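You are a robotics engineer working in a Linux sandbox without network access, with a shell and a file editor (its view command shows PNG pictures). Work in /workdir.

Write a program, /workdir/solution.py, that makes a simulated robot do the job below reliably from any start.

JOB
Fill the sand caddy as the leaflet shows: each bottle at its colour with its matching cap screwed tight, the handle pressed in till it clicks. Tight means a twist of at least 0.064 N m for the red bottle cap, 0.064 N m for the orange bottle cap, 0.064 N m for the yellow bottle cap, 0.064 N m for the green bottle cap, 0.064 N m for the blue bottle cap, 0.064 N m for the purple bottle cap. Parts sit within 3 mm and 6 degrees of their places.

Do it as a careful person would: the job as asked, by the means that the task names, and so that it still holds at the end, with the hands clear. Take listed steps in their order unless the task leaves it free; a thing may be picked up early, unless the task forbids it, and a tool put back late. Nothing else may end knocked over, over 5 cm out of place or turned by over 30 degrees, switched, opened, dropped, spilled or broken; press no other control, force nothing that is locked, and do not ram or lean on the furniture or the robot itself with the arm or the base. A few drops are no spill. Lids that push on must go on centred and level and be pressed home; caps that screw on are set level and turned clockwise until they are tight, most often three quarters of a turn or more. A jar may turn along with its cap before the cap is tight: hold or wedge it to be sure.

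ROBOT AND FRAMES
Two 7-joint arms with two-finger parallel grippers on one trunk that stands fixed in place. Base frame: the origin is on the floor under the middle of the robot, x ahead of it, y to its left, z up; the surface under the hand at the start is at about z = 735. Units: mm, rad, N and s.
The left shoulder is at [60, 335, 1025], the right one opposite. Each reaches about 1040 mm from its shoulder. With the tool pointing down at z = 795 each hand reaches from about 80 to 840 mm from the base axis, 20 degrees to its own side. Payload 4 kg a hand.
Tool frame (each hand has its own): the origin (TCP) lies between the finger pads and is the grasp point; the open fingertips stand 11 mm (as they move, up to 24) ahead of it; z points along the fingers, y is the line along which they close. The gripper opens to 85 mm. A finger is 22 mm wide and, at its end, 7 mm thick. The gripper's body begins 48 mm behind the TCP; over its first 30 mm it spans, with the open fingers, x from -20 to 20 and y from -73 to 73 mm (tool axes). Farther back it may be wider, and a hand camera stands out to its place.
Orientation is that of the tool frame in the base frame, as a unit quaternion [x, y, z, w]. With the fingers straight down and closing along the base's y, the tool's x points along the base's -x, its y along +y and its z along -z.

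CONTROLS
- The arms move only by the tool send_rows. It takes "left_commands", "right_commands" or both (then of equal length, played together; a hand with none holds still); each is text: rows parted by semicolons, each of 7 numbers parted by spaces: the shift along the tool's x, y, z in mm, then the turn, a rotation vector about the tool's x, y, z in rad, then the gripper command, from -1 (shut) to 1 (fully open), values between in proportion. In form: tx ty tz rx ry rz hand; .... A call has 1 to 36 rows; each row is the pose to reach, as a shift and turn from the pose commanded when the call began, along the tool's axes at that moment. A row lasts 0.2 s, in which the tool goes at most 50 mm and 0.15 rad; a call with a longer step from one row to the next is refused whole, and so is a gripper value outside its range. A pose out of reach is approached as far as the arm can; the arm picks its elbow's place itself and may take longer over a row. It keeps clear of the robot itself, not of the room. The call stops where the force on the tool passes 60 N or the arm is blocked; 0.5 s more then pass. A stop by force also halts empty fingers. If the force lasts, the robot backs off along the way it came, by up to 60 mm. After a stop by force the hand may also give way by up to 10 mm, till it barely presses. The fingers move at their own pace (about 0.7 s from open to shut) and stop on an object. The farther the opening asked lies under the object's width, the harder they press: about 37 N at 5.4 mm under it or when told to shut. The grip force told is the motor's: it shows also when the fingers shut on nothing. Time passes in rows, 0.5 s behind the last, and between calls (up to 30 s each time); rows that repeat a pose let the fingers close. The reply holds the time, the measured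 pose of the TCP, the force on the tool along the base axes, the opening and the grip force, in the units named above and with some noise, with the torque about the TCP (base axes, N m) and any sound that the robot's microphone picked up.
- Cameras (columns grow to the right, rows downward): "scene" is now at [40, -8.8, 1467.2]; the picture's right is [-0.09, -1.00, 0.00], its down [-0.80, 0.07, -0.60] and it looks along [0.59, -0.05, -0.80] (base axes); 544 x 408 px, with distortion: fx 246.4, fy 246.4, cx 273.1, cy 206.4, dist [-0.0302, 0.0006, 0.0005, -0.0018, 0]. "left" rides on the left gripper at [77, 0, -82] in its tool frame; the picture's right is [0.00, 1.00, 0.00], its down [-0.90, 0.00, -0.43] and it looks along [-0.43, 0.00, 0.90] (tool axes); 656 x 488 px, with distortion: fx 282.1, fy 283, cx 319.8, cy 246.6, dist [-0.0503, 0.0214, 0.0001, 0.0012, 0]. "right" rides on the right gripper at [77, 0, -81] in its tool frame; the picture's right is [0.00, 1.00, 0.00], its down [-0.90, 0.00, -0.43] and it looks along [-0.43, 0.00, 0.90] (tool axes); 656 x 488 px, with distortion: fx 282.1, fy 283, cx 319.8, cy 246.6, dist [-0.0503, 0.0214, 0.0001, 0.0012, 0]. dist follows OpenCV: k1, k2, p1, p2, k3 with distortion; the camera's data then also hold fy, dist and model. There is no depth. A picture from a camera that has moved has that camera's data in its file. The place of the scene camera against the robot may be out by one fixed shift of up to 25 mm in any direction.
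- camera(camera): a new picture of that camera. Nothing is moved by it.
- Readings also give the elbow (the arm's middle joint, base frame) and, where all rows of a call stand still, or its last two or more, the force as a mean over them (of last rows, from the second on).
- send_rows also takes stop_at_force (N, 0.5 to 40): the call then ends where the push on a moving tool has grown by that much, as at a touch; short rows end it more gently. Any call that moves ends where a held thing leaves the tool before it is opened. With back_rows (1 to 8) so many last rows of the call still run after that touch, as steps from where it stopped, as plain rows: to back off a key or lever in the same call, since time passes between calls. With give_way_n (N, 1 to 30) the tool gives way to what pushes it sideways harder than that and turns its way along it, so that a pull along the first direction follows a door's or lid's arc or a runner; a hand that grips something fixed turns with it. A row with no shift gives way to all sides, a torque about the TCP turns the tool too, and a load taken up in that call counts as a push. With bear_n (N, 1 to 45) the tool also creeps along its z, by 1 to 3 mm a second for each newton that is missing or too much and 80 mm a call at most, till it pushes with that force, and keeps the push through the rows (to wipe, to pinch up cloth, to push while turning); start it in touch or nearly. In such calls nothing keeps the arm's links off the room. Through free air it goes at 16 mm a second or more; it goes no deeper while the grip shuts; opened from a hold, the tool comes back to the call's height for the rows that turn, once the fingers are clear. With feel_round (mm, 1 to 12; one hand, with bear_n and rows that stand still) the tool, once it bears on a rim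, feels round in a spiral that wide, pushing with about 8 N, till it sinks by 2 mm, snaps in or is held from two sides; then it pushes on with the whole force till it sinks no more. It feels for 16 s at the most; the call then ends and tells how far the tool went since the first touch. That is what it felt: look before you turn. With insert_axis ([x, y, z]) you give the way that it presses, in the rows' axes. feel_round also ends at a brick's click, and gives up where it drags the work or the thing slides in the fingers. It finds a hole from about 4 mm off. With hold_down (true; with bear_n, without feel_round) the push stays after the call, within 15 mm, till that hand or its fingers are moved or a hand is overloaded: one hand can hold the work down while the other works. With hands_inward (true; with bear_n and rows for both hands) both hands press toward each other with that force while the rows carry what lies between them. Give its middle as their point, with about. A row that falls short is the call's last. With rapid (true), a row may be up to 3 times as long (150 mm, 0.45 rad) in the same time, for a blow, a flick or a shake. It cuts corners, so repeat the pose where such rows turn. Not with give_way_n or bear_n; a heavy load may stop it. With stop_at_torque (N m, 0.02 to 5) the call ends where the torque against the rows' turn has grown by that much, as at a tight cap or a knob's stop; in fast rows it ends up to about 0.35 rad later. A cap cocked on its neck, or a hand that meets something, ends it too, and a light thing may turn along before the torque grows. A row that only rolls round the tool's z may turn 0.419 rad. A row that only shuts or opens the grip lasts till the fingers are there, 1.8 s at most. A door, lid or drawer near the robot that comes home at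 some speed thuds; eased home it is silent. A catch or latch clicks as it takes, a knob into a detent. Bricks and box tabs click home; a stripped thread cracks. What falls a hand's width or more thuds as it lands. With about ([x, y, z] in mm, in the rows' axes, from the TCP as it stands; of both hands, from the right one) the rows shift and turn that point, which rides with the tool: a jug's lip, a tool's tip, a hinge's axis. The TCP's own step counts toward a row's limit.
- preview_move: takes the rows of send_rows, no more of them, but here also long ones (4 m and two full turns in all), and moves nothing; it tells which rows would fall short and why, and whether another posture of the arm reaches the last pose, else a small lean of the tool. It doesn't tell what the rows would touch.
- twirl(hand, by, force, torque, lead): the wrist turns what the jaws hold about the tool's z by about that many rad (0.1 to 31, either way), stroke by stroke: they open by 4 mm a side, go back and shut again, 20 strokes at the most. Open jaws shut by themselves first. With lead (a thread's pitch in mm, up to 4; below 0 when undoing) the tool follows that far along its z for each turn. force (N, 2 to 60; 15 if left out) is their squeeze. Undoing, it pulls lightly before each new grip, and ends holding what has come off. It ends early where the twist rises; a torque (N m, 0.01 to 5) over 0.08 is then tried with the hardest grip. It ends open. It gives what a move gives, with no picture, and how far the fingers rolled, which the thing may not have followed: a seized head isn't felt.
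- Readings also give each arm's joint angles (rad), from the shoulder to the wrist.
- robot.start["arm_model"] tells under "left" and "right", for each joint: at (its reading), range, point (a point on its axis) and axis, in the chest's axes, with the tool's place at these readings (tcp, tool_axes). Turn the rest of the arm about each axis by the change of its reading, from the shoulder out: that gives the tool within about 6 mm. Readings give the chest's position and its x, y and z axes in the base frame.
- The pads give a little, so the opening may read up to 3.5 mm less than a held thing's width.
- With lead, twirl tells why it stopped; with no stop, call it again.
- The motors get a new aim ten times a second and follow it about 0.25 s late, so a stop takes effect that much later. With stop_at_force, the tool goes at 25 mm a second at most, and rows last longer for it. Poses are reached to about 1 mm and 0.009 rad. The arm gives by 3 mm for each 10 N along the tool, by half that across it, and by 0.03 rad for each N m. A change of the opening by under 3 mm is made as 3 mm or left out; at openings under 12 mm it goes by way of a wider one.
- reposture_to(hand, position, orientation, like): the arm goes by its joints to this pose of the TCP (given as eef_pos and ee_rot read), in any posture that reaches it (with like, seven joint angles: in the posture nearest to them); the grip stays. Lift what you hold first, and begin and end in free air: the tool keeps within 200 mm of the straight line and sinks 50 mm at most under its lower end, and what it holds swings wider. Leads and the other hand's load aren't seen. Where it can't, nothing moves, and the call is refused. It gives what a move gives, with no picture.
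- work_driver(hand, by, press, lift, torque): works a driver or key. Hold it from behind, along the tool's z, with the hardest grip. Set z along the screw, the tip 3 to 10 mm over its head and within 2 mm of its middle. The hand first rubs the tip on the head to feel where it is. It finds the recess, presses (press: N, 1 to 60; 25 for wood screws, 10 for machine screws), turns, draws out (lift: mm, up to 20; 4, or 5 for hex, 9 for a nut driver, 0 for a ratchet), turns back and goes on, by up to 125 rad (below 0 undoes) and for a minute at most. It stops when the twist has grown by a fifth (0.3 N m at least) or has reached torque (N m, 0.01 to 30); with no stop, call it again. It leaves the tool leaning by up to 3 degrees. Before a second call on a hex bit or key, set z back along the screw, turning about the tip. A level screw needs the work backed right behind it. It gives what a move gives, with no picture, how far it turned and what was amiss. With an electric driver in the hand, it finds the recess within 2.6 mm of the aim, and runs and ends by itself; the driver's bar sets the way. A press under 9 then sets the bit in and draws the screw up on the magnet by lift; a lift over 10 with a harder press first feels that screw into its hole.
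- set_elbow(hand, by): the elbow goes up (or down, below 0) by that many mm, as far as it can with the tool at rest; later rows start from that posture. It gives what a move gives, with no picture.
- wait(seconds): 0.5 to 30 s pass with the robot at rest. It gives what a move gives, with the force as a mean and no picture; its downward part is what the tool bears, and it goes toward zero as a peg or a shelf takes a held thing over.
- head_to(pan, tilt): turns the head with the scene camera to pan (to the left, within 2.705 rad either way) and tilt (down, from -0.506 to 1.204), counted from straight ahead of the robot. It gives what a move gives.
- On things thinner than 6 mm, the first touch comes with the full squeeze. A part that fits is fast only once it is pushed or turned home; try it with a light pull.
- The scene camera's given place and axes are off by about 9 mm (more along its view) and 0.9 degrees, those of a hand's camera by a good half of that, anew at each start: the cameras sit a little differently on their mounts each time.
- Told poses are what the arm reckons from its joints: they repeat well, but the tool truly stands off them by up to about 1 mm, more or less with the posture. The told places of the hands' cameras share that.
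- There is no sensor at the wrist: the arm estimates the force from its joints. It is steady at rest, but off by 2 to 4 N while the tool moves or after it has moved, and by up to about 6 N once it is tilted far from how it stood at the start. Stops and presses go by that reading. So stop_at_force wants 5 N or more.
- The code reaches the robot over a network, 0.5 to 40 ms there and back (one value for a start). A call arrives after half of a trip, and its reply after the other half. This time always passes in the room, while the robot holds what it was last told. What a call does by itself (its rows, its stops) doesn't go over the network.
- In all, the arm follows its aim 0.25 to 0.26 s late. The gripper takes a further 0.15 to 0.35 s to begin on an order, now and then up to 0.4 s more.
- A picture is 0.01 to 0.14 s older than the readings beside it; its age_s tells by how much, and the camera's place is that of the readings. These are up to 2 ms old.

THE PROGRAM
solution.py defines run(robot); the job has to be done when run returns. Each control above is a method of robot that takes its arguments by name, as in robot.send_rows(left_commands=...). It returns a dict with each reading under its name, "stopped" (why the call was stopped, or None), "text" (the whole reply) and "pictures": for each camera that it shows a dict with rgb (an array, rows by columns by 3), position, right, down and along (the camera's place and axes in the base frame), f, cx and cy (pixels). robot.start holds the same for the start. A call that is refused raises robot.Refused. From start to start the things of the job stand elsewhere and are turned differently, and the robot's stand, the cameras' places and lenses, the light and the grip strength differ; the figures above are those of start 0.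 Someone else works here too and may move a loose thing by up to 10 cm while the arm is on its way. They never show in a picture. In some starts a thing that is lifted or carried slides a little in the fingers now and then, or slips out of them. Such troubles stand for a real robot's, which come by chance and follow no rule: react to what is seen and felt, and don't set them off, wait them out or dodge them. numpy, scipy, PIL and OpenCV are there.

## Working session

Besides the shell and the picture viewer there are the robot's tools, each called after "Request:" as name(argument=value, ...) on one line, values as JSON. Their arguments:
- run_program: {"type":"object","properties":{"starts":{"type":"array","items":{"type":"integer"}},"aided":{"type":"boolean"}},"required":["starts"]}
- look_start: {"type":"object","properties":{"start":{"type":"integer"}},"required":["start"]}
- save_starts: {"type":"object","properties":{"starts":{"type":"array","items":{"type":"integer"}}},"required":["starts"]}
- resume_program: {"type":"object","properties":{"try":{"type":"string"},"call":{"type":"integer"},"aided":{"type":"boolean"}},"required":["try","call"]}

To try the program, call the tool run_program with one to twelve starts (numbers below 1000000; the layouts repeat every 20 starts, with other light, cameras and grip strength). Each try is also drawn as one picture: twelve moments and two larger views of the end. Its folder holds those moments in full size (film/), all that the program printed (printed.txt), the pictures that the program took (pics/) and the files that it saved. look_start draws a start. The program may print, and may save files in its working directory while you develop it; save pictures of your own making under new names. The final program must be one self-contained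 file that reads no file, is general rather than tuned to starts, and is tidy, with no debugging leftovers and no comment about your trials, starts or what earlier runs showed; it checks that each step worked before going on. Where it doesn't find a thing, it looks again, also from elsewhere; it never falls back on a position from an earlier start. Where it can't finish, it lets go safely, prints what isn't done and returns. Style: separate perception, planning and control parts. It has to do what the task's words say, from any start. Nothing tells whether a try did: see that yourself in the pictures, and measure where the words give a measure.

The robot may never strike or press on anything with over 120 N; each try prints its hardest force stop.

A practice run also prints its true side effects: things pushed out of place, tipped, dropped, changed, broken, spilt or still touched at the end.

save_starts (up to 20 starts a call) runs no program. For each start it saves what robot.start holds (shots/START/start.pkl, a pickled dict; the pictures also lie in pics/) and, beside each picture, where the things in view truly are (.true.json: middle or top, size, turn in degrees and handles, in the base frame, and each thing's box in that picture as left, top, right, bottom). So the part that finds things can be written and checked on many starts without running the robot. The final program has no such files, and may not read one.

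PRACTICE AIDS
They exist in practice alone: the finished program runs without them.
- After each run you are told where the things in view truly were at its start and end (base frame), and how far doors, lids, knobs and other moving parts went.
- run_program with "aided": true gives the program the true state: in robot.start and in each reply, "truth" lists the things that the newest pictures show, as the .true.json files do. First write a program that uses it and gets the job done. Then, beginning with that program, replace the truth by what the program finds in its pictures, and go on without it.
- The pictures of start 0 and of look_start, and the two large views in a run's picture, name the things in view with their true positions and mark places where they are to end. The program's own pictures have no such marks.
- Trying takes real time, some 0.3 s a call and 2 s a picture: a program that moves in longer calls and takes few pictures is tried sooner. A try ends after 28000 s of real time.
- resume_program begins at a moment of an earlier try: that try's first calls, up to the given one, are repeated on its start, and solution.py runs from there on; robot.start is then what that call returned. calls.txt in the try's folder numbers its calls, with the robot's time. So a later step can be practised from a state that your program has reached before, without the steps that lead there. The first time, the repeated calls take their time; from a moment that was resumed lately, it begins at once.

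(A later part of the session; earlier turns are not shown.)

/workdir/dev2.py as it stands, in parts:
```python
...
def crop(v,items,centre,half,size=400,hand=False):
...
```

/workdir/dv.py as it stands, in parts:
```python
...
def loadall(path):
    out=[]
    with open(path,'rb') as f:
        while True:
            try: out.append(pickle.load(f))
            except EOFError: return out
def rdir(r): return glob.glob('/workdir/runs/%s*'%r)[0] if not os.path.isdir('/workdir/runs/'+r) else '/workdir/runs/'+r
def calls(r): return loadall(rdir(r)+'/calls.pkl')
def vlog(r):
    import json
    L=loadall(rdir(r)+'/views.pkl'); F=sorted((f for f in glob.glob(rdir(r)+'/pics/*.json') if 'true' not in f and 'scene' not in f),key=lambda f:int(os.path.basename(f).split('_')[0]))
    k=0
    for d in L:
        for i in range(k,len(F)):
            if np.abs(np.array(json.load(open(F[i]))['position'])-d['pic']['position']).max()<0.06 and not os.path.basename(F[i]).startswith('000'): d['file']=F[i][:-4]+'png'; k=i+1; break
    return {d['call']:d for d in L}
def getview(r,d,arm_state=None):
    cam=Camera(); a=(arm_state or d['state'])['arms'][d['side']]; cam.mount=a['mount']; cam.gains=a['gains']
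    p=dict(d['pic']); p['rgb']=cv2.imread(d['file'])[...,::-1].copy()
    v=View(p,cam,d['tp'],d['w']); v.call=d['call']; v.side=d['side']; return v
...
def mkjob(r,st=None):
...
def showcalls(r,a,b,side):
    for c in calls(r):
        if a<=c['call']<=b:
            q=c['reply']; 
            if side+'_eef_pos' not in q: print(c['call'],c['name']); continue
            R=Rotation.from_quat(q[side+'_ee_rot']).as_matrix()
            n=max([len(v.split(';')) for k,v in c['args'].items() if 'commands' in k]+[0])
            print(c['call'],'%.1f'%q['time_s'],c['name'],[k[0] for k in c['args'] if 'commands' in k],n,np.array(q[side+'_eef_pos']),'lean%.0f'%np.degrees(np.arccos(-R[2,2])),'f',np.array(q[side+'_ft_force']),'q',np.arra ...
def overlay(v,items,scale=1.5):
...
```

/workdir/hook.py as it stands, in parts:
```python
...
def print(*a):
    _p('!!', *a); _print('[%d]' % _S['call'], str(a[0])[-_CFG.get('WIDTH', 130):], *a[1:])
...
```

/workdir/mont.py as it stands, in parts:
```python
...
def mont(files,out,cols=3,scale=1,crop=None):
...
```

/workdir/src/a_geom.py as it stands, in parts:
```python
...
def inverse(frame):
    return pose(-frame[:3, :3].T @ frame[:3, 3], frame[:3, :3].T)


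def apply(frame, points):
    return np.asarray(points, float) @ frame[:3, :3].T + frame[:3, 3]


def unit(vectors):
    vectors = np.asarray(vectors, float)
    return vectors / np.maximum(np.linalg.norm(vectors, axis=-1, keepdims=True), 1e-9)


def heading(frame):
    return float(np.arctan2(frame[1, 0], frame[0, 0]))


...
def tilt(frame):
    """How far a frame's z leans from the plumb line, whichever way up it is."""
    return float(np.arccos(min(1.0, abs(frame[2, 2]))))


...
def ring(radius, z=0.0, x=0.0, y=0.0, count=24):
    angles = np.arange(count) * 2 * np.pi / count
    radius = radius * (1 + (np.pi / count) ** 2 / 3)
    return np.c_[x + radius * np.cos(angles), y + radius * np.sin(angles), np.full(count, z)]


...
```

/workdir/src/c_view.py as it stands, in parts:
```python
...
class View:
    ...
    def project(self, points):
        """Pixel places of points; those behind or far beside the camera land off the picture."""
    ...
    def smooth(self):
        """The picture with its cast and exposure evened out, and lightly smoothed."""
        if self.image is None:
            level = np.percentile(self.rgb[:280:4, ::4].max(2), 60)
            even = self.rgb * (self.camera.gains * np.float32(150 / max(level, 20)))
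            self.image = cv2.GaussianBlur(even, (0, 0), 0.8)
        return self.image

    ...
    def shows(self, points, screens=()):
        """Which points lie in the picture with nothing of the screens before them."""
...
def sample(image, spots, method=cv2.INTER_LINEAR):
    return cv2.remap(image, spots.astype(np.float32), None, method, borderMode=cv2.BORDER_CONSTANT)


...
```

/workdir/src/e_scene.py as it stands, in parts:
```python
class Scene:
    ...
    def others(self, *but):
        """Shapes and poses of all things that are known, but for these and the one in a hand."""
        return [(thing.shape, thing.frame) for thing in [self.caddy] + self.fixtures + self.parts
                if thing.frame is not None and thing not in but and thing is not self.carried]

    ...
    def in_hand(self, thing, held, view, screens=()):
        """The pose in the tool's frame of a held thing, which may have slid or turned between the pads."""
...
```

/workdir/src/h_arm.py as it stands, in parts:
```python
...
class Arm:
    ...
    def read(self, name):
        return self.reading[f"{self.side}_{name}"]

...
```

```bash
cd /workdir; sed -n 118,200p runs/014_start41/log.txt | cut -c1-190; python - <<'E'
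exec(open('dv.py').read())
C=calls('014_start41')
last=None
for c in C:
    for t in c['reply'].get('truth') or []:
        if 'funnel' in t['name']:
            s=(tuple(np.round(t['centre'])),round(t['tilt']))
            if s!=last: print(c['call'],c['stack'],t); last=s
E
```

```text
[ 182  423.2]   track -> red cap True [ 614.6 -319.9  752.3] up1.00 h0 err[-0.4  0.1 -0.7] tilt0.0
[ 182  423.2]   close_on right red cap <hold [ 0.  0. 27.] lean0 w29> [ 614.6 -319.9  770.3]
[ 184  426.5]    feel -> short 0.5 f [-0.5 -0.6  1.7]
[ 185  428.3]    grip -> width 28.8 force 30.7
[ 186  429.6]  set_in right <right [452.9 -86.1 836.4] lean0 o46 c0.1>
[ 189  432.8]    in_hand -> red cap rating 1.03 moved [-0.3  0.2 -0.4] turned [-0.  -0.1 -0. ]
[ 189  432.8]   line_up -> red cap home [454.  -84.3 836. ] caddy [514.9 -28.1 749. ] up1.00 h81 err[-0.1 -0.1 -0. ] tilt0.0
[ 191  433.7]    in_hand -> red cap rating 1.09 moved [ 0.1 -0.  -0.1] turned [-0. -0. -0.]
[ 191  433.7]   line_up -> red cap home [454.1 -84.8 835.9] caddy [515.1 -28.6 749. ] up1.00 h81 err[ 0.1 -0.6 -0. ] tilt0.0
[ 193  436.7]      ~ send_rows stopped in row 9 (right hand): touch 
[ 193  436.7]   feel -> short 4.5 f [ 1.  -1.1  0.1]
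[ 195  439.6]  screw_on red cap
[ 196  439.6]   inspect -> red cap -0.37 [454. -85. 818.] up1.00 h0 err[ 0. -0.  0.] tilt0.0
[ 198  442.6]   feel -> short 0.7 f [ 0.8 -0.7  0.9]
[ 199  499.9]      ~ twirl the twist at the wrist rose to the torque asked for 
[ 199  499.9]   twirl -> (12.44 True)
[ 201  500.8]   inspect -> red cap -7.65 [453.3 -85.8 810.8] up1.00 h-0 err[ 0.3 -0.8 -1.2] tilt0.0
[ 201  500.8] install orange cap
[ 201  500.8]  pick orange cap
[ 201  500.8]   picking -> (<right [ 683.6 -398.7  770. ] lean0 o46 c0.0> <hold [ 0.  0. 27.] lean0 w29>)
[ 204  505.7]   track -> orange cap True [ 683.7 -398.6  752.1] up1.00 h0 err[-0.3  0.4 -0.9] tilt0.0
[ 204  505.7]   close_on right orange cap <hold [ 0.  0. 27.] lean0 w29> [ 683.7 -398.6  770.1]
[ 206  509.8]    feel -> short 0.9 f [ 0.  -0.6  0.8]
[ 207  511.1]    grip -> width 28.5 force 31.0
[ 208  512.4]  set_in right <right [463.4 -21.2 836.4] lean0 o46 c0.2>
[ 211  516.4]    in_hand -> orange cap rating 0.90 moved [-0.2  0.2 -0.4] turned [-0.  -0.6 -0. ]
[ 211  516.4]   line_up -> orange cap home [464.2 -20.5 836. ] caddy [515.9 -28.2 749. ] up1.00 h81 err[ 0.9 -0.2 -0. ] tilt0.0
[ 213  517.2]    in_hand -> orange cap rating 0.95 moved [ 0.1  0.1 -0.2] turned [-0.  -0.6 -0. ]
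[ 213  517.2]   line_up -> orange cap home [462.9 -21.2 835.9] caddy [515.3 -28.8 749. ] up1.00 h81 err[ 0.3 -0.8 -0. ] tilt0.0
[ 215  518.1]    in_hand -> orange cap rating 1.02 moved [ 0. -0. -0.] turned [-0.  -0.3 -0. ]
[ 215  518.1]   line_up -> orange cap home [462.8 -21.2 835.8] caddy [515.4 -28.7 749. ] up1.00 h81 err[ 0.4 -0.7  0. ] tilt0.0
[ 217  521.4]      ~ send_rows stopped in row 9 (right hand): touch 
[ 217  521.4]   feel -> short 4.3 f [0.2 0.  1. ]
[ 219  524.2]  screw_on orange cap
[ 220  524.2]   inspect -> orange cap -1.13 [463.  -20.9 817.3] up1.00 h-0 err[-1.  -0.9 -0.7] tilt0.0
[ 222  527.6]   feel -> short 0.5 f [-0.1 -0.5  0. ]
[ 223  584.1]      ~ twirl the twist at the wrist rose to the torque asked for 
[ 223  584.1]   twirl -> (12.25 True)
[ 225  585.0]   inspect -> orange cap -4.45 [462.8 -21.4 814. ] up1.00 h0 err[-1.2 -1.4  2. ] tilt0.0
[ 225  585.0] install yellow cap
[ 225  585.0]  pick yellow cap
[ 225  585.0]   picking -> (<right [ 680.7 -253.4  770.2] lean0 o46 c0.0> <hold [ 0.  0. 27.] lean0 w29>)
[ 228  589.4]   track -> yellow cap False LOST true [ 670. -257.  753.]
[ 228  589.4] !! Trying to put in the yellow cap: the yellow cap was not where it had been.
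[ 228  589.4] install yellow cap
[ 228  589.4]  pick yellow cap
[ 241  610.8]   survey -> [ 680.7 -253.4  743.2] hints () cpu1.7
[ 241  610.8]   picking -> (<right [ 669.5 -256.4  770.8] lean0 o46 c0.0> <hold [ 0.  0. 27.] lean0 w29>)
[ 244  616.3]   track -> yellow cap True [ 669.6 -256.4  752.8] up1.00 h0 err[-0.4  0.6 -0.2] tilt0.0
[ 244  616.3]   close_on right yellow cap <hold [ 0.  0. 27.] lean0 w29> [ 669.6 -256.4  770.8]
[ 246  620.4]    feel -> short 0.7 f [0.7 1.5 2.6]
[ 247  621.5]    grip -> width 28.5 force 31.2
[ 248  623.5]  set_in right <right [473.8  44.4 836.4] lean0 o46 c0.2>
[ 251  626.9]    in_hand -> yellow cap rating 1.03 moved [-0.8  0.2  0.2] turned [-0.   0.8  0. ]
[ 251  626.9]   line_up -> yellow cap home [474.2  46.  836.6] caddy [515.  -27.8 749. ] up1.00 h81 err[0.  1.2 0. ] tilt0.0
[ 253  627.9]    in_hand -> yellow cap rating 1.14 moved [-0.2  0.1  0.2] turned [ 0.   0.8 -0. ]
[ 253  627.9]   line_up -> yellow cap home [474.4  45.6 836.8] caddy [514.8 -28.9 749. ] up1.00 h81 err[-0.2  0.1  0. ] tilt0.0
[ 255  631.3]      ~ send_rows stopped in row 9 (right hand): touch 
[ 255  631.3]   feel -> short 5.0 f [-0.5 -0.2  2.1]
[ 257  634.1]  screw_on yellow cap
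[ 258  634.1]   inspect -> yellow cap -0.53 [473.9  44.5 817.9] up1.00 h-0 err[-0.1 -0.5 -0.1] tilt0.0
[ 260  637.1]   feel -> short 0.3 f [-0.6  0.8  0.5]
[ 261  693.6]      ~ twirl the twist at the wrist rose to the torque asked for 
[ 261  693.6]   twirl -> (12.08 True)
[ 263  694.5]   inspect -> yellow cap -5.77 [473.1  44.5 812.6] up1.00 h-0 err[-0.9 -0.5  0.6] tilt0.0
[ 263  694.5] install green bottle
[ 263  694.5]  pick green bottle
[ 263  694.5]   picking -> (<left [747.8 101.1 804. ] lean10 o52 c0.2> <hold [ 2.8  0.  61.8] lean10 w34>)
[ 266  702.6]   track -> green bottle True [750.7 101.  779.9] up1.00 h-2 err[ 0.7 -1.  -2.1] tilt0.0
[ 266  702.6]   close_on left green bottle <hold [ 2.8  0.  61.8] lean10 w34> [748.  101.1 803.9]
[ 268  706.9]    feel -> short 0.4 f [ 0.4 -1.   1.6]
[ 269  708.0]    grip -> width 34.1 force 31.1
[ 270  709.3]  set_in left <left [ 552.4 -102.   803.8] lean10 o52 c0.3>
[ 274  713.1]    in_hand -> green bottle rating 0.67 moved [ 0.2  0.3 -0.1] turned [0.1 0.4 0. ]
[ 274  713.1]   line_up -> green bottle home [ 554.1 -103.8  803.7] caddy [516.  -31.2 749. ] up1.00 h81 err[ 1.  -2.2  0. ] tilt0.0
[ 276  714.4]    in_hand -> green bottle rating 0.72 moved [-0.1 -0.   0.1] turned [ 0. -0.  0.]
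[ 276  714.4]   line_up -> green bottle home [ 553.4 -105.3  803.7] caddy [515.4 -32.5 749. ] up1.00 h81 err[ 0.4 -3.5  0. ] tilt0.0
[ 278  717.5]      ~ send_rows stopped in row 8 (left hand): touch 
[ 278  717.5]   feel -> short 18.8 f [ 1.2  0.  -0.7]
[ 279  718.4] !! Trying to put in the green bottle: the green bottle caught on the rim.
[ 279  718.4] install green bottle
[ 279  718.4]  set_in left <left [ 553.4 -105.3  803.7] lean10 o52 c0.3>
[ 281  719.3]    in_hand -> green bottle rating 0.66 moved [ 0.2 -0.1 -0.3] turned [ 0.1 -0.   0. ]
1 ['take_stock'] {'name': 'white sand funnel', 'centre': [745.0, -250.0, 776.0], 'size': [40.0, 40.0, 64.0], 'yaw': -5.0, 'tilt': 0, 'foot_top_z': [744.0, 808.0]}
227 ['install', 'pick'] {'name': 'white sand funnel', 'centre': [687.0, -284.0, 757.0], 'size': [40.0, 40.0, 64.0], 'yaw': -27.0, 'tilt': 73, 'foot_top_z': [721.0, 794.0]}
246 ['install', 'pick', 'close_on', 'feel'] {'name': 'white sand funnel', 'centre': [689.0, -286.0, 757.0], 'size': [40.0, 40.0, 64.0], 'yaw': -23.0, 'tilt': 73, 'foot_top_z': [721.0, 793.0]}
247 ['install', 'pick', 'close_on', 'grip'] {'name': 'white sand funnel', 'centre': [688.0, -285.0, 757.0], 'size': [40.0, 40.0, 64.0], 'yaw': -25.0, 'tilt': 73, 'foot_top_z': [721.0, 793.0]}
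```

```bash
cd /workdir; python - <<'E'
exec(open('dv.py').read())
r='014_start41'
L=vlog(r)
print([ (k,d['side']) for k,d in L.items()])
C=calls(r)
print([c['call'] for c in C if any('funnel' in t['name'] for t in c['reply'].get('truth') or [])])
ims=[]
for k in (42,44,46,182,204,228):
    k=min(L,key=lambda q:abs(q-k))
    v=getview(r,L[k]); ims.append(overlay(v,[],0.9))
cv2.imwrite('v/a.png',mont(ims,3))
showcalls(r,200,228,'right')
E
```

```text
[(4, 'left'), (6, 'left'), (9, 'left'), (12, 'left'), (15, 'left'), (17, 'left'), (19, 'left'), (23, 'right'), (25, 'right'), (28, 'right'), (31, 'right'), (34, 'right'), (36, 'right'), (38, 'right'), (41, 'right'), (43, 'right'), (45, 'right'), (48, 'right'), (51, 'right'), (54, 'left'), (56, 'left'), (58, 'left'), (62, 'left'), (65, 'left'), (69, 'right'), (76, 'right'), (80, 'left'), (88, 'left'), (90, 'left'), (93, 'left'), (95, 'left'), (98, 'left'), (100, 'left'), (105, 'left'), (107, 'left'), (109, 'left'), (111, 'left'), (119, 'left'), (121, 'left'), (124, 'left'), (126, 'left'), (128, 'left'), (130, 'left'), (133, 'left'), (135, 'left'), (137, 'left'), (139, 'left'), (142, 'left'), (144, 'left'), (146, 'left'), (148, 'left'), (153, 'left'), (155, 'left'), (157, 'left'), (159, 'left'), (167, 'left'), (169, 'left'), (174, 'left'), (176, 'left'), (178, 'left'), (182, 'right'), (189, 'right'), (191, 'right'), (196, 'right'), (201, 'right'), (204, 'right'), (211, 'right'), (213, 'right'), (215, 'right'), (220, 'right'), (225, 'right'), (228, 'right'), (231, 'right'), (233, 'right'), (235, 'right'), (238, 'right'), (241, 'right'), (244, 'right'), (251, 'right'), (253, 'right'), (258, 'right'), (263, 'right'), (266, 'left'), (274, 'left'), (276, 'left'), (281, 'left'), (283, 'left'), (288, 'left'), (290, 'left'), (298, 'left'),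 (300, 'left'), (305, 'left'), (307, 'left'), (315, 'left'), (317, 'left'), (322, 'left'), (326, 'right'), (333, 'right'), (335, 'right'), (340, 'right'), (345, 'right'), (348, 'right'), (357, 'right'), (360, 'left'), (372, 'left'), (374, 'left'), (379, 'left'), (381, 'left'), (386, 'left'), (388, 'left'), (393, 'left'), (395, 'left'), (400, 'left'), (402, 'left'), (407, 'left'), (409, 'left'), (414, 'left'), (416, 'left'), (421, 'left'), (423, 'left'), (428, 'left'), (430, 'left'), (432, 'left'), (437, 'left'), (439, 'left')]
[1, 2, 3, 4, 5, 6, 7, 8, 9, 10, 11, 12, 13, 14, 15, 16, 17, 18, 19, 20, 21, 22, 23, 24, 25, 26, 27, 28, 29, 30, 31, 32, 33, 34, 35, 36, 37, 38, 39, 40, 41, 42, 43, 44, 45, 46, 47, 48, 49, 50, 51, 52, 53, 54, 55, 56, 57, 58, 59, 60, 61, 62, 63, 64, 65, 66, 67, 68, 69, 70, 71, 72, 73, 74, 75, 76, 77, 78, 79, 80, 81, 82, 83, 84, 85, 86, 87, 88, 89, 90, 91, 92, 93, 94, 95, 96, 97, 98, 99, 100, 101, 102, 103, 104, 105, 106, 107, 108, 109, 110, 111, 112, 113, 114, 115, 116, 117, 118, 119, 120, 121, 122, 123, 124, 125, 126, 127, 128, 129, 130, 131, 132, 133, 134, 135, 136, 137, 138, 139, 140, 141, 142, 143, 144, 145, 146, 147, 148, 149, 150, 151, 152, 153, 154, 155, 156, 157, 158, 159, 160, 161, 162, 163, 164, 165, 166, 167, 168, 169, 170, 171, 172, 173, 174, 175, 176, 177, 178, 179, 180, 181, 182, 183, 184, 185, 186, 187, 188, 189, 190, 191, 192, 193, 194, 195, 196, 197, 198, 199, 200, 201, 202, 203, 204, 205, 206, 207, 208, 209, 210, 211, 212, 213, 214, 215, 216, 217, 218, 219, 220, 221, 222, 223, 224, 225, 226, 227, 228, 229, 230, 231, 232, 233, 234, 235, 236, 237, 238, 239, 240, 241, 242, 243, 244, 245, 246, 247, 248, 249, 250, 251, 252, 253, 254, 255, 256, 257, 258, 259, 260, 261, 262, 263, 264, 265, 266, 267, 268, 269, 270, 271, 272, 273, 274, 275,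 276, 277, 278, 279, 280, 281, 282, 283, 284, 285, 286, 287, 288, 289, 290, 291, 292, 293, 294, 295, 296, 297, 298, 299, 300, 301, 302, 303, 304, 305, 306, 307, 308, 309, 310, 311, 312, 313, 314, 315, 316, 317, 318, 319, 320, 321, 322, 323, 324, 325, 326, 327, 328, 329, 330, 331, 332, 333, 334, 335, 336, 337, 338, 339, 340, 341, 342, 343, 344, 345, 346, 347, 348, 349, 350, 351, 352, 353, 354, 355, 356, 357, 358, 359, 360, 361, 362, 363, 364, 365, 366, 367, 368, 369, 370, 371, 372, 373, 374, 375, 376, 377, 378, 379, 380, 381, 382, 383, 384, 385, 386, 387, 388, 389, 390, 391, 392, 393, 394, 395, 396, 397, 398, 399, 400, 401, 402, 403, 404, 405, 406, 407, 408, 409, 410, 411, 412, 413, 414, 415, 416, 417, 418, 419, 420, 421, 422, 423, 424, 425, 426, 427, 428, 429, 430, 431, 432, 433, 434, 435, 436, 437, 438, 439, 440, 441, 442]Traceback (most recent call last):
  File "<stdin>", line 11, in <module>
  File "/workdir/mont.py", line 13, in mont
    cv2.imwrite(out,M)
    ~~~~~~~~~~~^^^^^^^
cv2.error: OpenCV(4.12.0) :-1: error: (-5:Bad argument) in function 'imwrite'
> Overload resolution failed:
>  - Expected 'filename' to be a str or path-like object
>  - Expected 'filename' to be a str or path-like object
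```

View /workdir/v/a.png

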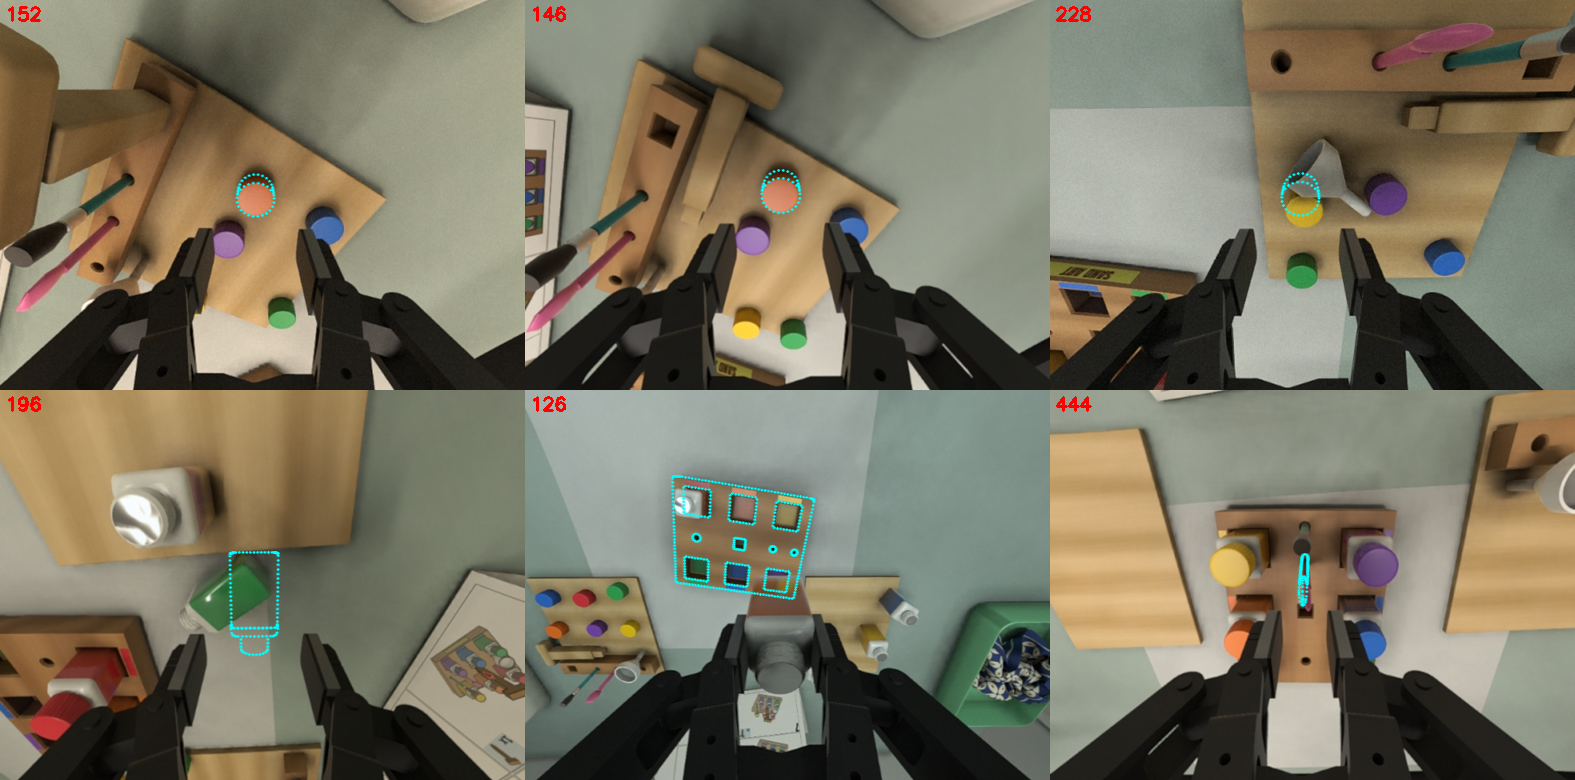

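```bash
cd /workdir; cat mont.py; python - <<'E'
exec(open('dv.py').read())
r='014_start41'
L=vlog(r)
ims=[]
for k in (41,43,45,182,204,228):
    k=min(L,key=lambda q:abs(q-k))
    v=getview(r,L[k]); ims.append(overlay(v,[],0.8))
mont(ims,'v/a.png',3)
showcalls(r,224,228,'right')
E
```

```text
import sys,cv2,numpy as np
def mont(files,out,cols=3,scale=1,crop=None):
    ims=[]
    for f in files:
        im=cv2.imread(f) if isinstance(f,str) else f
        if crop: im=im[crop[1]:crop[3],crop[0]:crop[2]]
        im=cv2.resize(im,None,fx=scale,fy=scale,interpolation=cv2.INTER_CUBIC if scale>1 else cv2.INTER_AREA)
        ims.append(im)
    h=max(i.shape[0] for i in ims);w=max(i.shape[1] for i in ims)
    rows=(len(ims)+cols-1)//cols
    M=np.zeros((rows*h,cols*w,3),np.uint8)
    for k,i in enumerate(ims): M[k//cols*h:k//cols*h+i.shape[0],k%cols*w:k%cols*w+i.shape[1]]=i
    cv2.imwrite(out,M)
if __name__=='__main__':
    mont(sys.argv[4:],sys.argv[1],int(sys.argv[2]),float(sys.argv[3]))
224 585.0 send_rows ['r'] 2 [464.4 -21.3 894.8] lean1 f [-1.3 -0.9  0.3] q [ 0.93  0.64  0.47  1.52 -0.33  1.06 -1.93] w 42.5 
225 camera
226 588.6 send_rows ['r'] 13 [ 680.6 -253.9  859.6] lean0 f [-0.3  0.2  0.8] q [ 0.15  0.91  0.07  1.03 -0.06  1.2  -0.08] w 46.5 
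227 589.4 send_rows ['r'] 1 [ 681.2 -252.5  836.3] lean0 f [1.1 0.5 1.2] q [ 0.15  0.93  0.07  1.06 -0.06  1.15 -0.09] w 46.5 
228 camera
```

View /workdir/v/a.png

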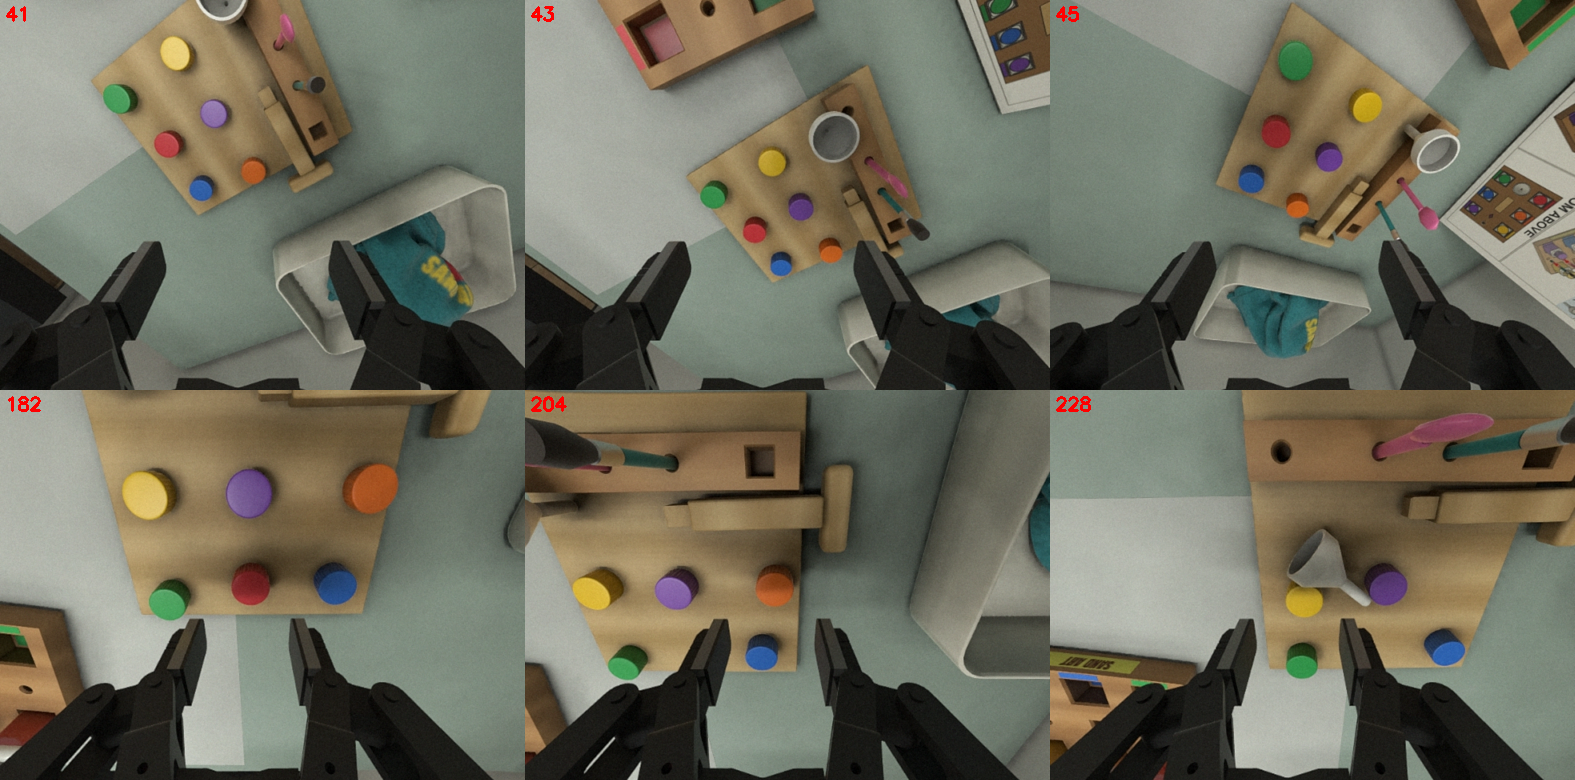

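```bash
cd /workdir; python - <<'E'
exec(open('dv.py').read())
ims=[]
for r in ('014_start41','014_start45','014_start49','014_start54','014_start59'):
    L=vlog(r)
    ks=[k for k,d in L.items() if d['state']['carried'] and 'cap' in d['state']['carried']]
    name=L[ks[-1]]['state']['carried']
    ks=[k for k in ks if L[k]['state']['carried']==name]
    pre=[k for k,d in L.items() if k<ks[0]][-1]
    for k in (pre,ks[0],ks[1],ks[2],ks[3]):
        d=L[k]; v=getview(r,d); j=mkjob(r,d['state']); p=j.by[name]
        a=[a for a in j.arms if a.part]
        F=p.frame if not a else (v.tool if a[0].side==d['side'] else a[0].aim)@inverse(a[0].hold.tool)
        ims.append(crop(v,[],apply(F,(0,0,9)),28,260))
mont(ims,'v/a.png',5)
E
```

```text
(no output)
```

View /workdir/v/a.png

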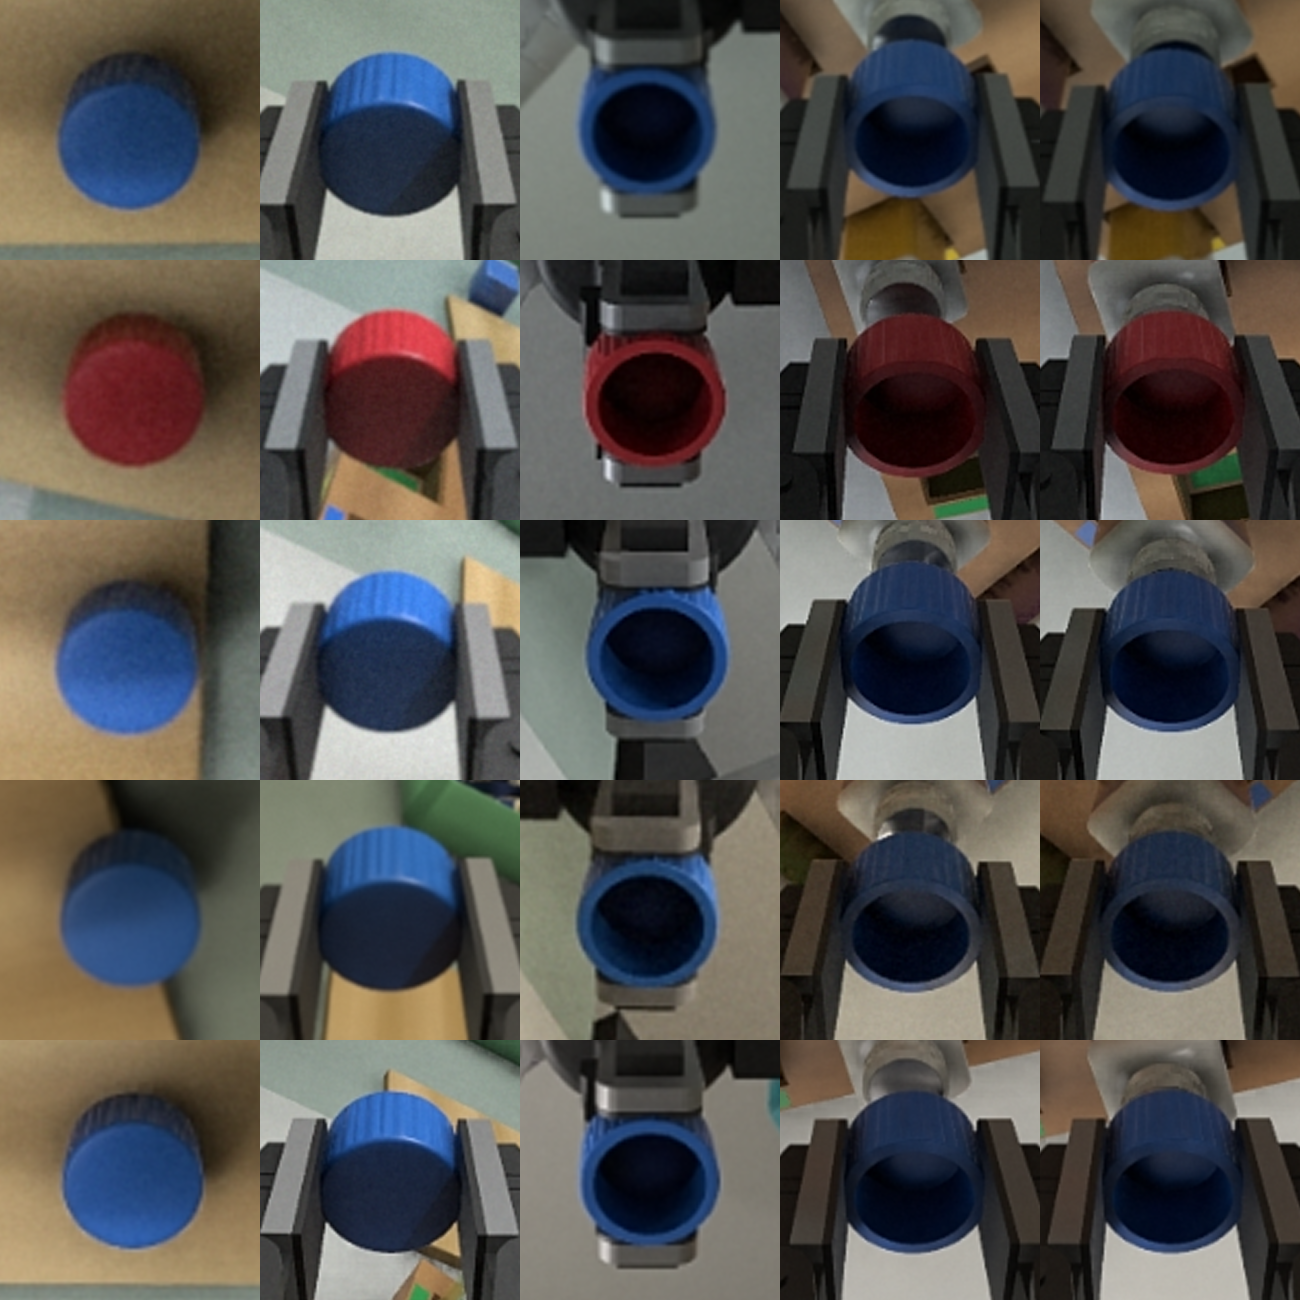

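```bash
cd /workdir; cat > q1.py <<'E'
exec(open('dv.py').read())
def stat(v,F,screens):
    out=[]
    for z,o in ((0,-1),(18,1)):
        facing=o*unit(v.eye-apply(F,(0,0,z)))@F[:3,2]
        rim,ins=(apply(F,ring(r,z)) for r in (12.8,9.5))
        sh=v.shows(rim,screens)
        if facing>0.4 and sh.sum()>10:
            a,b=(sample(v.smooth(),v.project(p[sh])[None])[0].max(1)+5 for p in (rim,ins))
            out.append((np.median(np.log(a/b)),facing))
    return out
res=collections.defaultdict(list)
for r in sorted(os.path.basename(x) for x in glob.glob('runs/014_*')):
    L=vlog(r); ks=sorted(L)
    st0=loadall(rdir(r)+'/states.pkl')[0]
    for k in ks:
        d=L[k]
        if 'file' not in d: continue
        if d['stack'][:2]==['take_stock','survey'] and d['side']=='right':
            v=getview(r,d,st0); j=mkjob(r,st0)
            for c in j.scene.caps:
                if c.frame is not None:
                    for s,f in stat(v,c.frame,j.scene.others(c)): res['survey'].append(s)
        elif d['state']['carried'] and 'cap' in d['state']['carried']:
            v=getview(r,d); j=mkjob(r,d['state']); p=j.scene.carried; a=[a for a in j.arms if a.part][0]
            if a.side!=d['side']: continue
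            held,_=j.scene.in_hand(p,inverse(a.hold.tool),v)
            for s,f in stat(v,v.tool@held,[]): res['hand '+r[-2:]+' '+p.name+' '+a.side].append(s)
for k,x in res.items(): print(k,len(x),np.percentile(x,[0,5,50,95,100]))
E
OMP_NUM_THREADS=1 python q1.py
```

```text
survey 400 [-0.2  -0.13 -0.06 -0.02  0.04]
hand 40 red cap right 2 [0.   0.   0.   0.01 0.01]
hand 40 orange cap right 3 [0.08 0.08 0.09 0.1  0.1 ]
hand 40 yellow cap right 2 [0.09 0.09 0.09 0.09 0.09]
hand 40 green cap right 2 [0.09 0.09 0.09 0.09 0.09]
hand 40 blue cap right 2 [0.07 0.07 0.07 0.07 0.07]
hand 40 purple cap right 3 [0.02 0.02 0.03 0.04 0.04]
hand 41 red cap right 2 [0.11 0.11 0.11 0.12 0.12]
hand 41 orange cap right 3 [0.1  0.1  0.12 0.14 0.15]
hand 41 yellow cap right 2 [0.05 0.05 0.06 0.07 0.07]
hand 41 green cap right 2 [0.07 0.07 0.07 0.07 0.07]
hand 41 blue cap right 1 [-0.01 -0.01 -0.01 -0.01 -0.01]
hand 41 blue cap left 21 [0.62 0.62 0.69 0.73 0.98]
hand 42 red cap right 2 [0.05 0.05 0.05 0.05 0.05]
hand 42 orange cap right 2 [0.04 0.04 0.04 0.05 0.05]
hand 42 yellow cap right 2 [0.05 0.05 0.05 0.06 0.06]
hand 42 green cap right 2 [0.05 0.05 0.05 0.05 0.05]
hand 42 blue cap right 2 [0.07 0.07 0.08 0.09 0.09]
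hand 42 purple cap right 2 [0.07 0.07 0.08 0.09 0.09]
hand 43 red cap right 3 [0.07 0.07 0.08 0.09 0.09]
hand 45 red cap right 1 [0.05 0.05 0.05 0.05 0.05]
hand 45 red cap left 20 [0.74 0.74 0.77 0.81 0.82]
hand 49 red cap right 2 [0.02 0.02 0.04 0.05 0.05]
hand 49 orange cap right 2 [0.02 0.02 0.04 0.05 0.05]
hand 49 yellow cap right 2 [0.01 0.01 0.01 0.01 0.01]
hand 49 green cap right 2 [0.03 0.04 0.05 0.07 0.07]
hand 49 blue cap right 1 [0.01 0.01 0.01 0.01 0.01]
hand 49 blue cap left 20 [0.77 0.77 0.81 0.88 0.89]
hand 54 red cap right 2 [0.06 0.06 0.07 0.07 0.07]
hand 54 orange cap right 2 [0.04 0.04 0.04 0.04 0.04]
hand 54 yellow cap right 2 [0.11 0.11 0.12 0.12 0.12]
hand 54 green cap right 2 [0.04 0.04 0.04 0.05 0.05]
hand 54 blue cap right 1 [-0.03 -0.03 -0.03 -0.03 -0.03]
hand 54 blue cap left 20 [0.91 0.94 1.02 1.06 1.06]
hand 57 red cap right 2 [0.03 0.03 0.03 0.04 0.04]
hand 57 orange cap right 2 [0.02 0.02 0.03 0.05 0.05]
hand 57 yellow cap right 2 [0.08 0.08 0.08 0.08 0.08]
hand 57 green cap right 2 [0.03 0.03 0.03 0.03 0.03]
hand 57 blue cap right 2 [0.03 0.03 0.04 0.04 0.04]
hand 57 purple cap right 2 [0.06 0.06 0.06 0.07 0.07]
hand 59 red cap right 2 [0.04 0.04 0.04 0.04 0.04]
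hand 59 orange cap right 2 [0.04 0.04 0.05 0.07 0.07]
hand 59 yellow cap right 2 [0.07 0.07 0.08 0.08 0.08]
hand 59 green cap right 2 [0.05 0.05 0.05 0.06 0.06]
hand 59 blue cap right 1 [-0.02 -0.02 -0.02 -0.02 -0.02]
hand 59 blue cap left 21 [0.64 0.64 0.77 1.03 1.04]
```

```bash
cd /workdir; ls runs/014_start42 runs/014_start42/film | head -40; ls runs/014_start42/pics | tail -5; python - <<'E'
exec(open('dv.py').read())
for r in ('014_start40','014_start42','014_start57'):
    C=calls(r); last={}
    for c in C:
        for t in c['reply'].get('truth') or []:
            if t['name'] in('pink sand spoon','sand caddy','teal sand brush','white sand funnel'):
                s=(t['yaw'],t['tilt'])
                if last.get(t['name'])!=s and c['call']>C[-1]['call']-75 and 'spoon' in t['name']: print(r,c['call'],c['stack'][-2:],t['centre'],s)
                last[t['name']]=s
    print(last)
E
```

```text
runs/014_start42:
calls.pkl
calls.txt
film
film.png
log.txt
pics
printed.txt
solution.py
start.pkl
states.pkl
views.pkl

runs/014_start42/film:
00_0s.png
01_34s.png
02_52s.png
03_85s.png
04_124s.png
05_193s.png
06_230s.png
07_287s.png
08_454s.png
09_595s.png
10_802s.png
11_997s.png
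426_right.png
432_right.json
432_right.png
438_right.json
438_right.png
014_start40 460 ['close_on', 'grip'] [581.0, -10.0, 792.0] (-176.0, 4)
014_start40 461 ['install', 'pick'] [581.0, -11.0, 822.0] (-175.0, 4)
014_start40 462 ['install', 'set_in'] [581.0, -10.0, 826.0] (-176.0, 4)
014_start40 463 ['install', 'set_in'] [584.0, -8.0, 910.0] (-174.0, 0)
014_start40 469 ['let_go', 'grip'] [584.0, -7.0, 792.0] (-174.0, 1)
014_start40 470 ['set_in', 'let_go'] [584.0, -8.0, 791.0] (-174.0, 0)
{'sand caddy': (-3.0, 0), 'white sand funnel': (-152.0, 0), 'pink sand spoon': (-174.0, 0), 'teal sand brush': (-153.0, 0)}
014_start42 352 ['install', 'set_in'] [542.0, -59.0, 910.0] (-84.0, 0)
014_start42 354 ['install', 'set_in'] [540.0, -58.0, 820.0] (-83.0, 0)
{'sand caddy': (-84.0, 0), 'white sand funnel': (-49.0, 0), 'pink sand spoon': (-83.0, 0), 'teal sand brush': (-147.0, 0)}
014_start57 356 ['install', 'set_in'] [516.0, -33.0, 913.0] (-87.0, 1)
014_start57 358 ['install', 'set_in'] [517.0, -32.0, 822.0] (-87.0, 0)
{'sand caddy': (-91.0, 0), 'white sand funnel': (25.0, 0), 'pink sand spoon': (-87.0, 0), 'teal sand brush': (-151.0, 0)}
```

```bash
cd /workdir; python - <<'E'
exec(open('dv.py').read())
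for r in sorted(os.path.basename(x) for x in glob.glob('runs/014_*')):
    L=vlog(r); st0=loadall(rdir(r)+'/states.pkl')[0]
    T=list(L.values())[15]['truth']['pink sand spoon']; F=st0['things']['spoon']['frame']
    print(r,'true',T['yaw'],T['tilt'],'est %.1f'%np.degrees(heading(F)),'tilt %.1f'%np.degrees(tilt(F)),'board %.1f'%np.degrees(heading(st0['things']['parts board']['frame'])))
E
grep -h -A16 'install spoon' runs/014_start57/log.txt | cut -c1-170;  grep -h -A16 'install spoon' runs/014_start40/log.txt | head -19| cut -c1-170
```

```text
014_start40 true -90.0 0 est 87.5 tilt 0.3 board -0.2
014_start41 true -90.0 0 est 89.0 tilt 0.2 board -0.7
014_start42 true -90.0 0 est 86.8 tilt 0.2 board -0.1
014_start43 true -90.0 0 est 87.8 tilt 0.1 board -0.1
014_start45 true -90.0 0 est 92.8 tilt 0.4 board 0.1
014_start49 true -90.0 0 est 88.4 tilt 0.8 board 0.1
014_start54 true -90.0 0 est 88.9 tilt 0.6 board -0.2
014_start57 true -90.0 0 est 88.5 tilt 0.1 board 0.2
014_start59 true -90.0 0 est 92.4 tilt 0.5 board 0.1
[ 347  959.9] install spoon
[ 347  959.9]  pick spoon
[ 347  959.9]   picking -> (<right [ 719.2 -199.3  830.8] lean0 o24 c0.1> <hold [ 0.  0. 84.] lean0 w6>)
[ 350  963.1]   track -> spoon True [ 719.5 -198.8  797.3] up1.00 h90 err[-0.5  1.2  0.3] tilt0.0
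[ 350  963.1]   close_on right spoon <hold [ 0.  0. 84.] lean0 w6> [ 719.6 -198.8  830.8]
[ 352  966.8]    feel -> short 0.5 f [ 0.5 -0.3  0.2]
[ 353  968.1]    grip -> width 6.4 force 39.5
[ 354  969.6]  set_in right <right [516.4 -32.8 826. ] lean0 o24 c0.1>
[ 357  972.9]    in_hand -> spoon rating 0.61 moved [-0.9  0.1 -0.4] turned [0.2 0.4 0.1]
[ 357  972.9]   line_up -> spoon home [515.6 -31.9 825.6] caddy [516.9  18.9 749. ] up1.00 h-91 err[-1.1 -0.1 -0. ] tilt0.0
[ 359  974.3]    in_hand -> spoon rating 0.49 moved [-0.2  0.1 -0.2] turned [0.  0.5 0. ]
[ 359  974.3]   line_up -> spoon home [515.5 -31.1 825.4] caddy [516.9  19.1 749. ] up1.00 h-91 err[-1.1  0.1 -0. ] tilt0.0
[ 361  978.8]   feel -> short 2.8 f [ 0.6 -2.2  2.7]
[ 364  982.1]  inspect -> spoon -0.57 [515.9 -32.6 791.9] up1.00 h-91 err[-1.1 -0.6  0.9] tilt0.0
[ 364  982.1] install funnel
[ 364  982.1]  pick funnel
[ 364  982.1]   picking -> (<right [ 794.4 -158.8  769.6] lean17 o58 c0.5> <hold [14.  0. 57.] lean90 w40>)
[ 427 1047.2] install spoon
[ 427 1047.2]  pick spoon
[ 427 1047.2]   picking -> (<right [ 669.7 -249.4  829.7] lean1 o24 c0.1> <hold [ 0.  0. 84.] lean0 w6>)
[ 430 1050.6]   track -> spoon True [ 669.8 -248.4  796.2] up1.00 h89 err[-0.2  1.6 -0.8] tilt0.0
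[ 430 1050.6]   close_on right spoon <hold [ 0.  0. 84.] lean0 w6> [ 670.  -248.2  829.7]
[ 432 1053.9]    feel -> short 0.5 f [ 0.1 -0.9 -1.5]
[ 433 1055.2]    grip -> width 6.5 force 32.7
[ 434 1056.5]  set_in right <right [583.3  -9.4 826. ] lean0 o24 c0.0>
[ 437 1061.2]    in_hand -> spoon rating 0.47 moved [-0.4 -0.2 -0.5] turned [-0.4 -2.4 -0.1]
[ 437 1061.2]   line_up -> spoon home [582.   -9.1 825.5] caddy [531.1  -5.7 749. ] up1.00 h-3 err[-0.9 -0.7  0. ] tilt0.0
[ 439 1062.5]    in_hand -> spoon rating 0.45 moved [0.1 0.1 0.1] turned [-0.2 -0.2  0. ]
[ 439 1062.5]   line_up -> spoon home [581.6 -10.1 825.5] caddy [530.9  -6.9 749. ] up1.00 h-3 err[-1.1 -1.9  0. ] tilt0.0
[ 441 1067.2]      ~ send_rows stopped in row 15 (right hand): touch 
[ 441 1067.2]   feel -> short 3.7 f [1.5 0.1 0. ]
[ 444 1070.0] !! Trying to put in the spoon: the spoon is not in its place.
[ 444 1070.0] install spoon
[ 444 1070.0]  pick spoon
[ 455 1092.6]   survey -> [583.6  -8.9 740.7] hints () cpu3.7
[ 455 1092.6]   picking -> (<right [579.7 -11.5 825. ] lean4 o24 c0.1> <hold [ 0.  0. 84.] lean0 w6>)
```

```bash
cd /workdir; python - <<'E'
exec(open('dv.py').read())
ims=[]
for r in ('014_start57','014_start42','014_start40'):
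    L=vlog(r)
    ks=[k for k,d in L.items() if d['state']['carried']=='spoon']
    pre=[k for k in L if k<ks[0]][-1]; post=[k for k in L if k>ks[1]][0]
    sv=[k for k,d in L.items() if d['stack'][:2]==['take_stock','survey'] and d['side']=='right'][1]
    for k in (sv,pre,ks[0],post):
        d=L[k]; v=getview(r,d); j=mkjob(r,d['state'] if k!=sv else L[pre]['state']); p=j.by['spoon']
        a=[a for a in j.arms if a.part]
        F=p.frame if not a else v.tool@inverse(a[0].hold.tool)
        ims.append(crop(v,[(p.shape,F)],apply(F,(0,0,82)),25,380))
mont(ims,'v/a.png',4)
E
```

```text
(no output)
```

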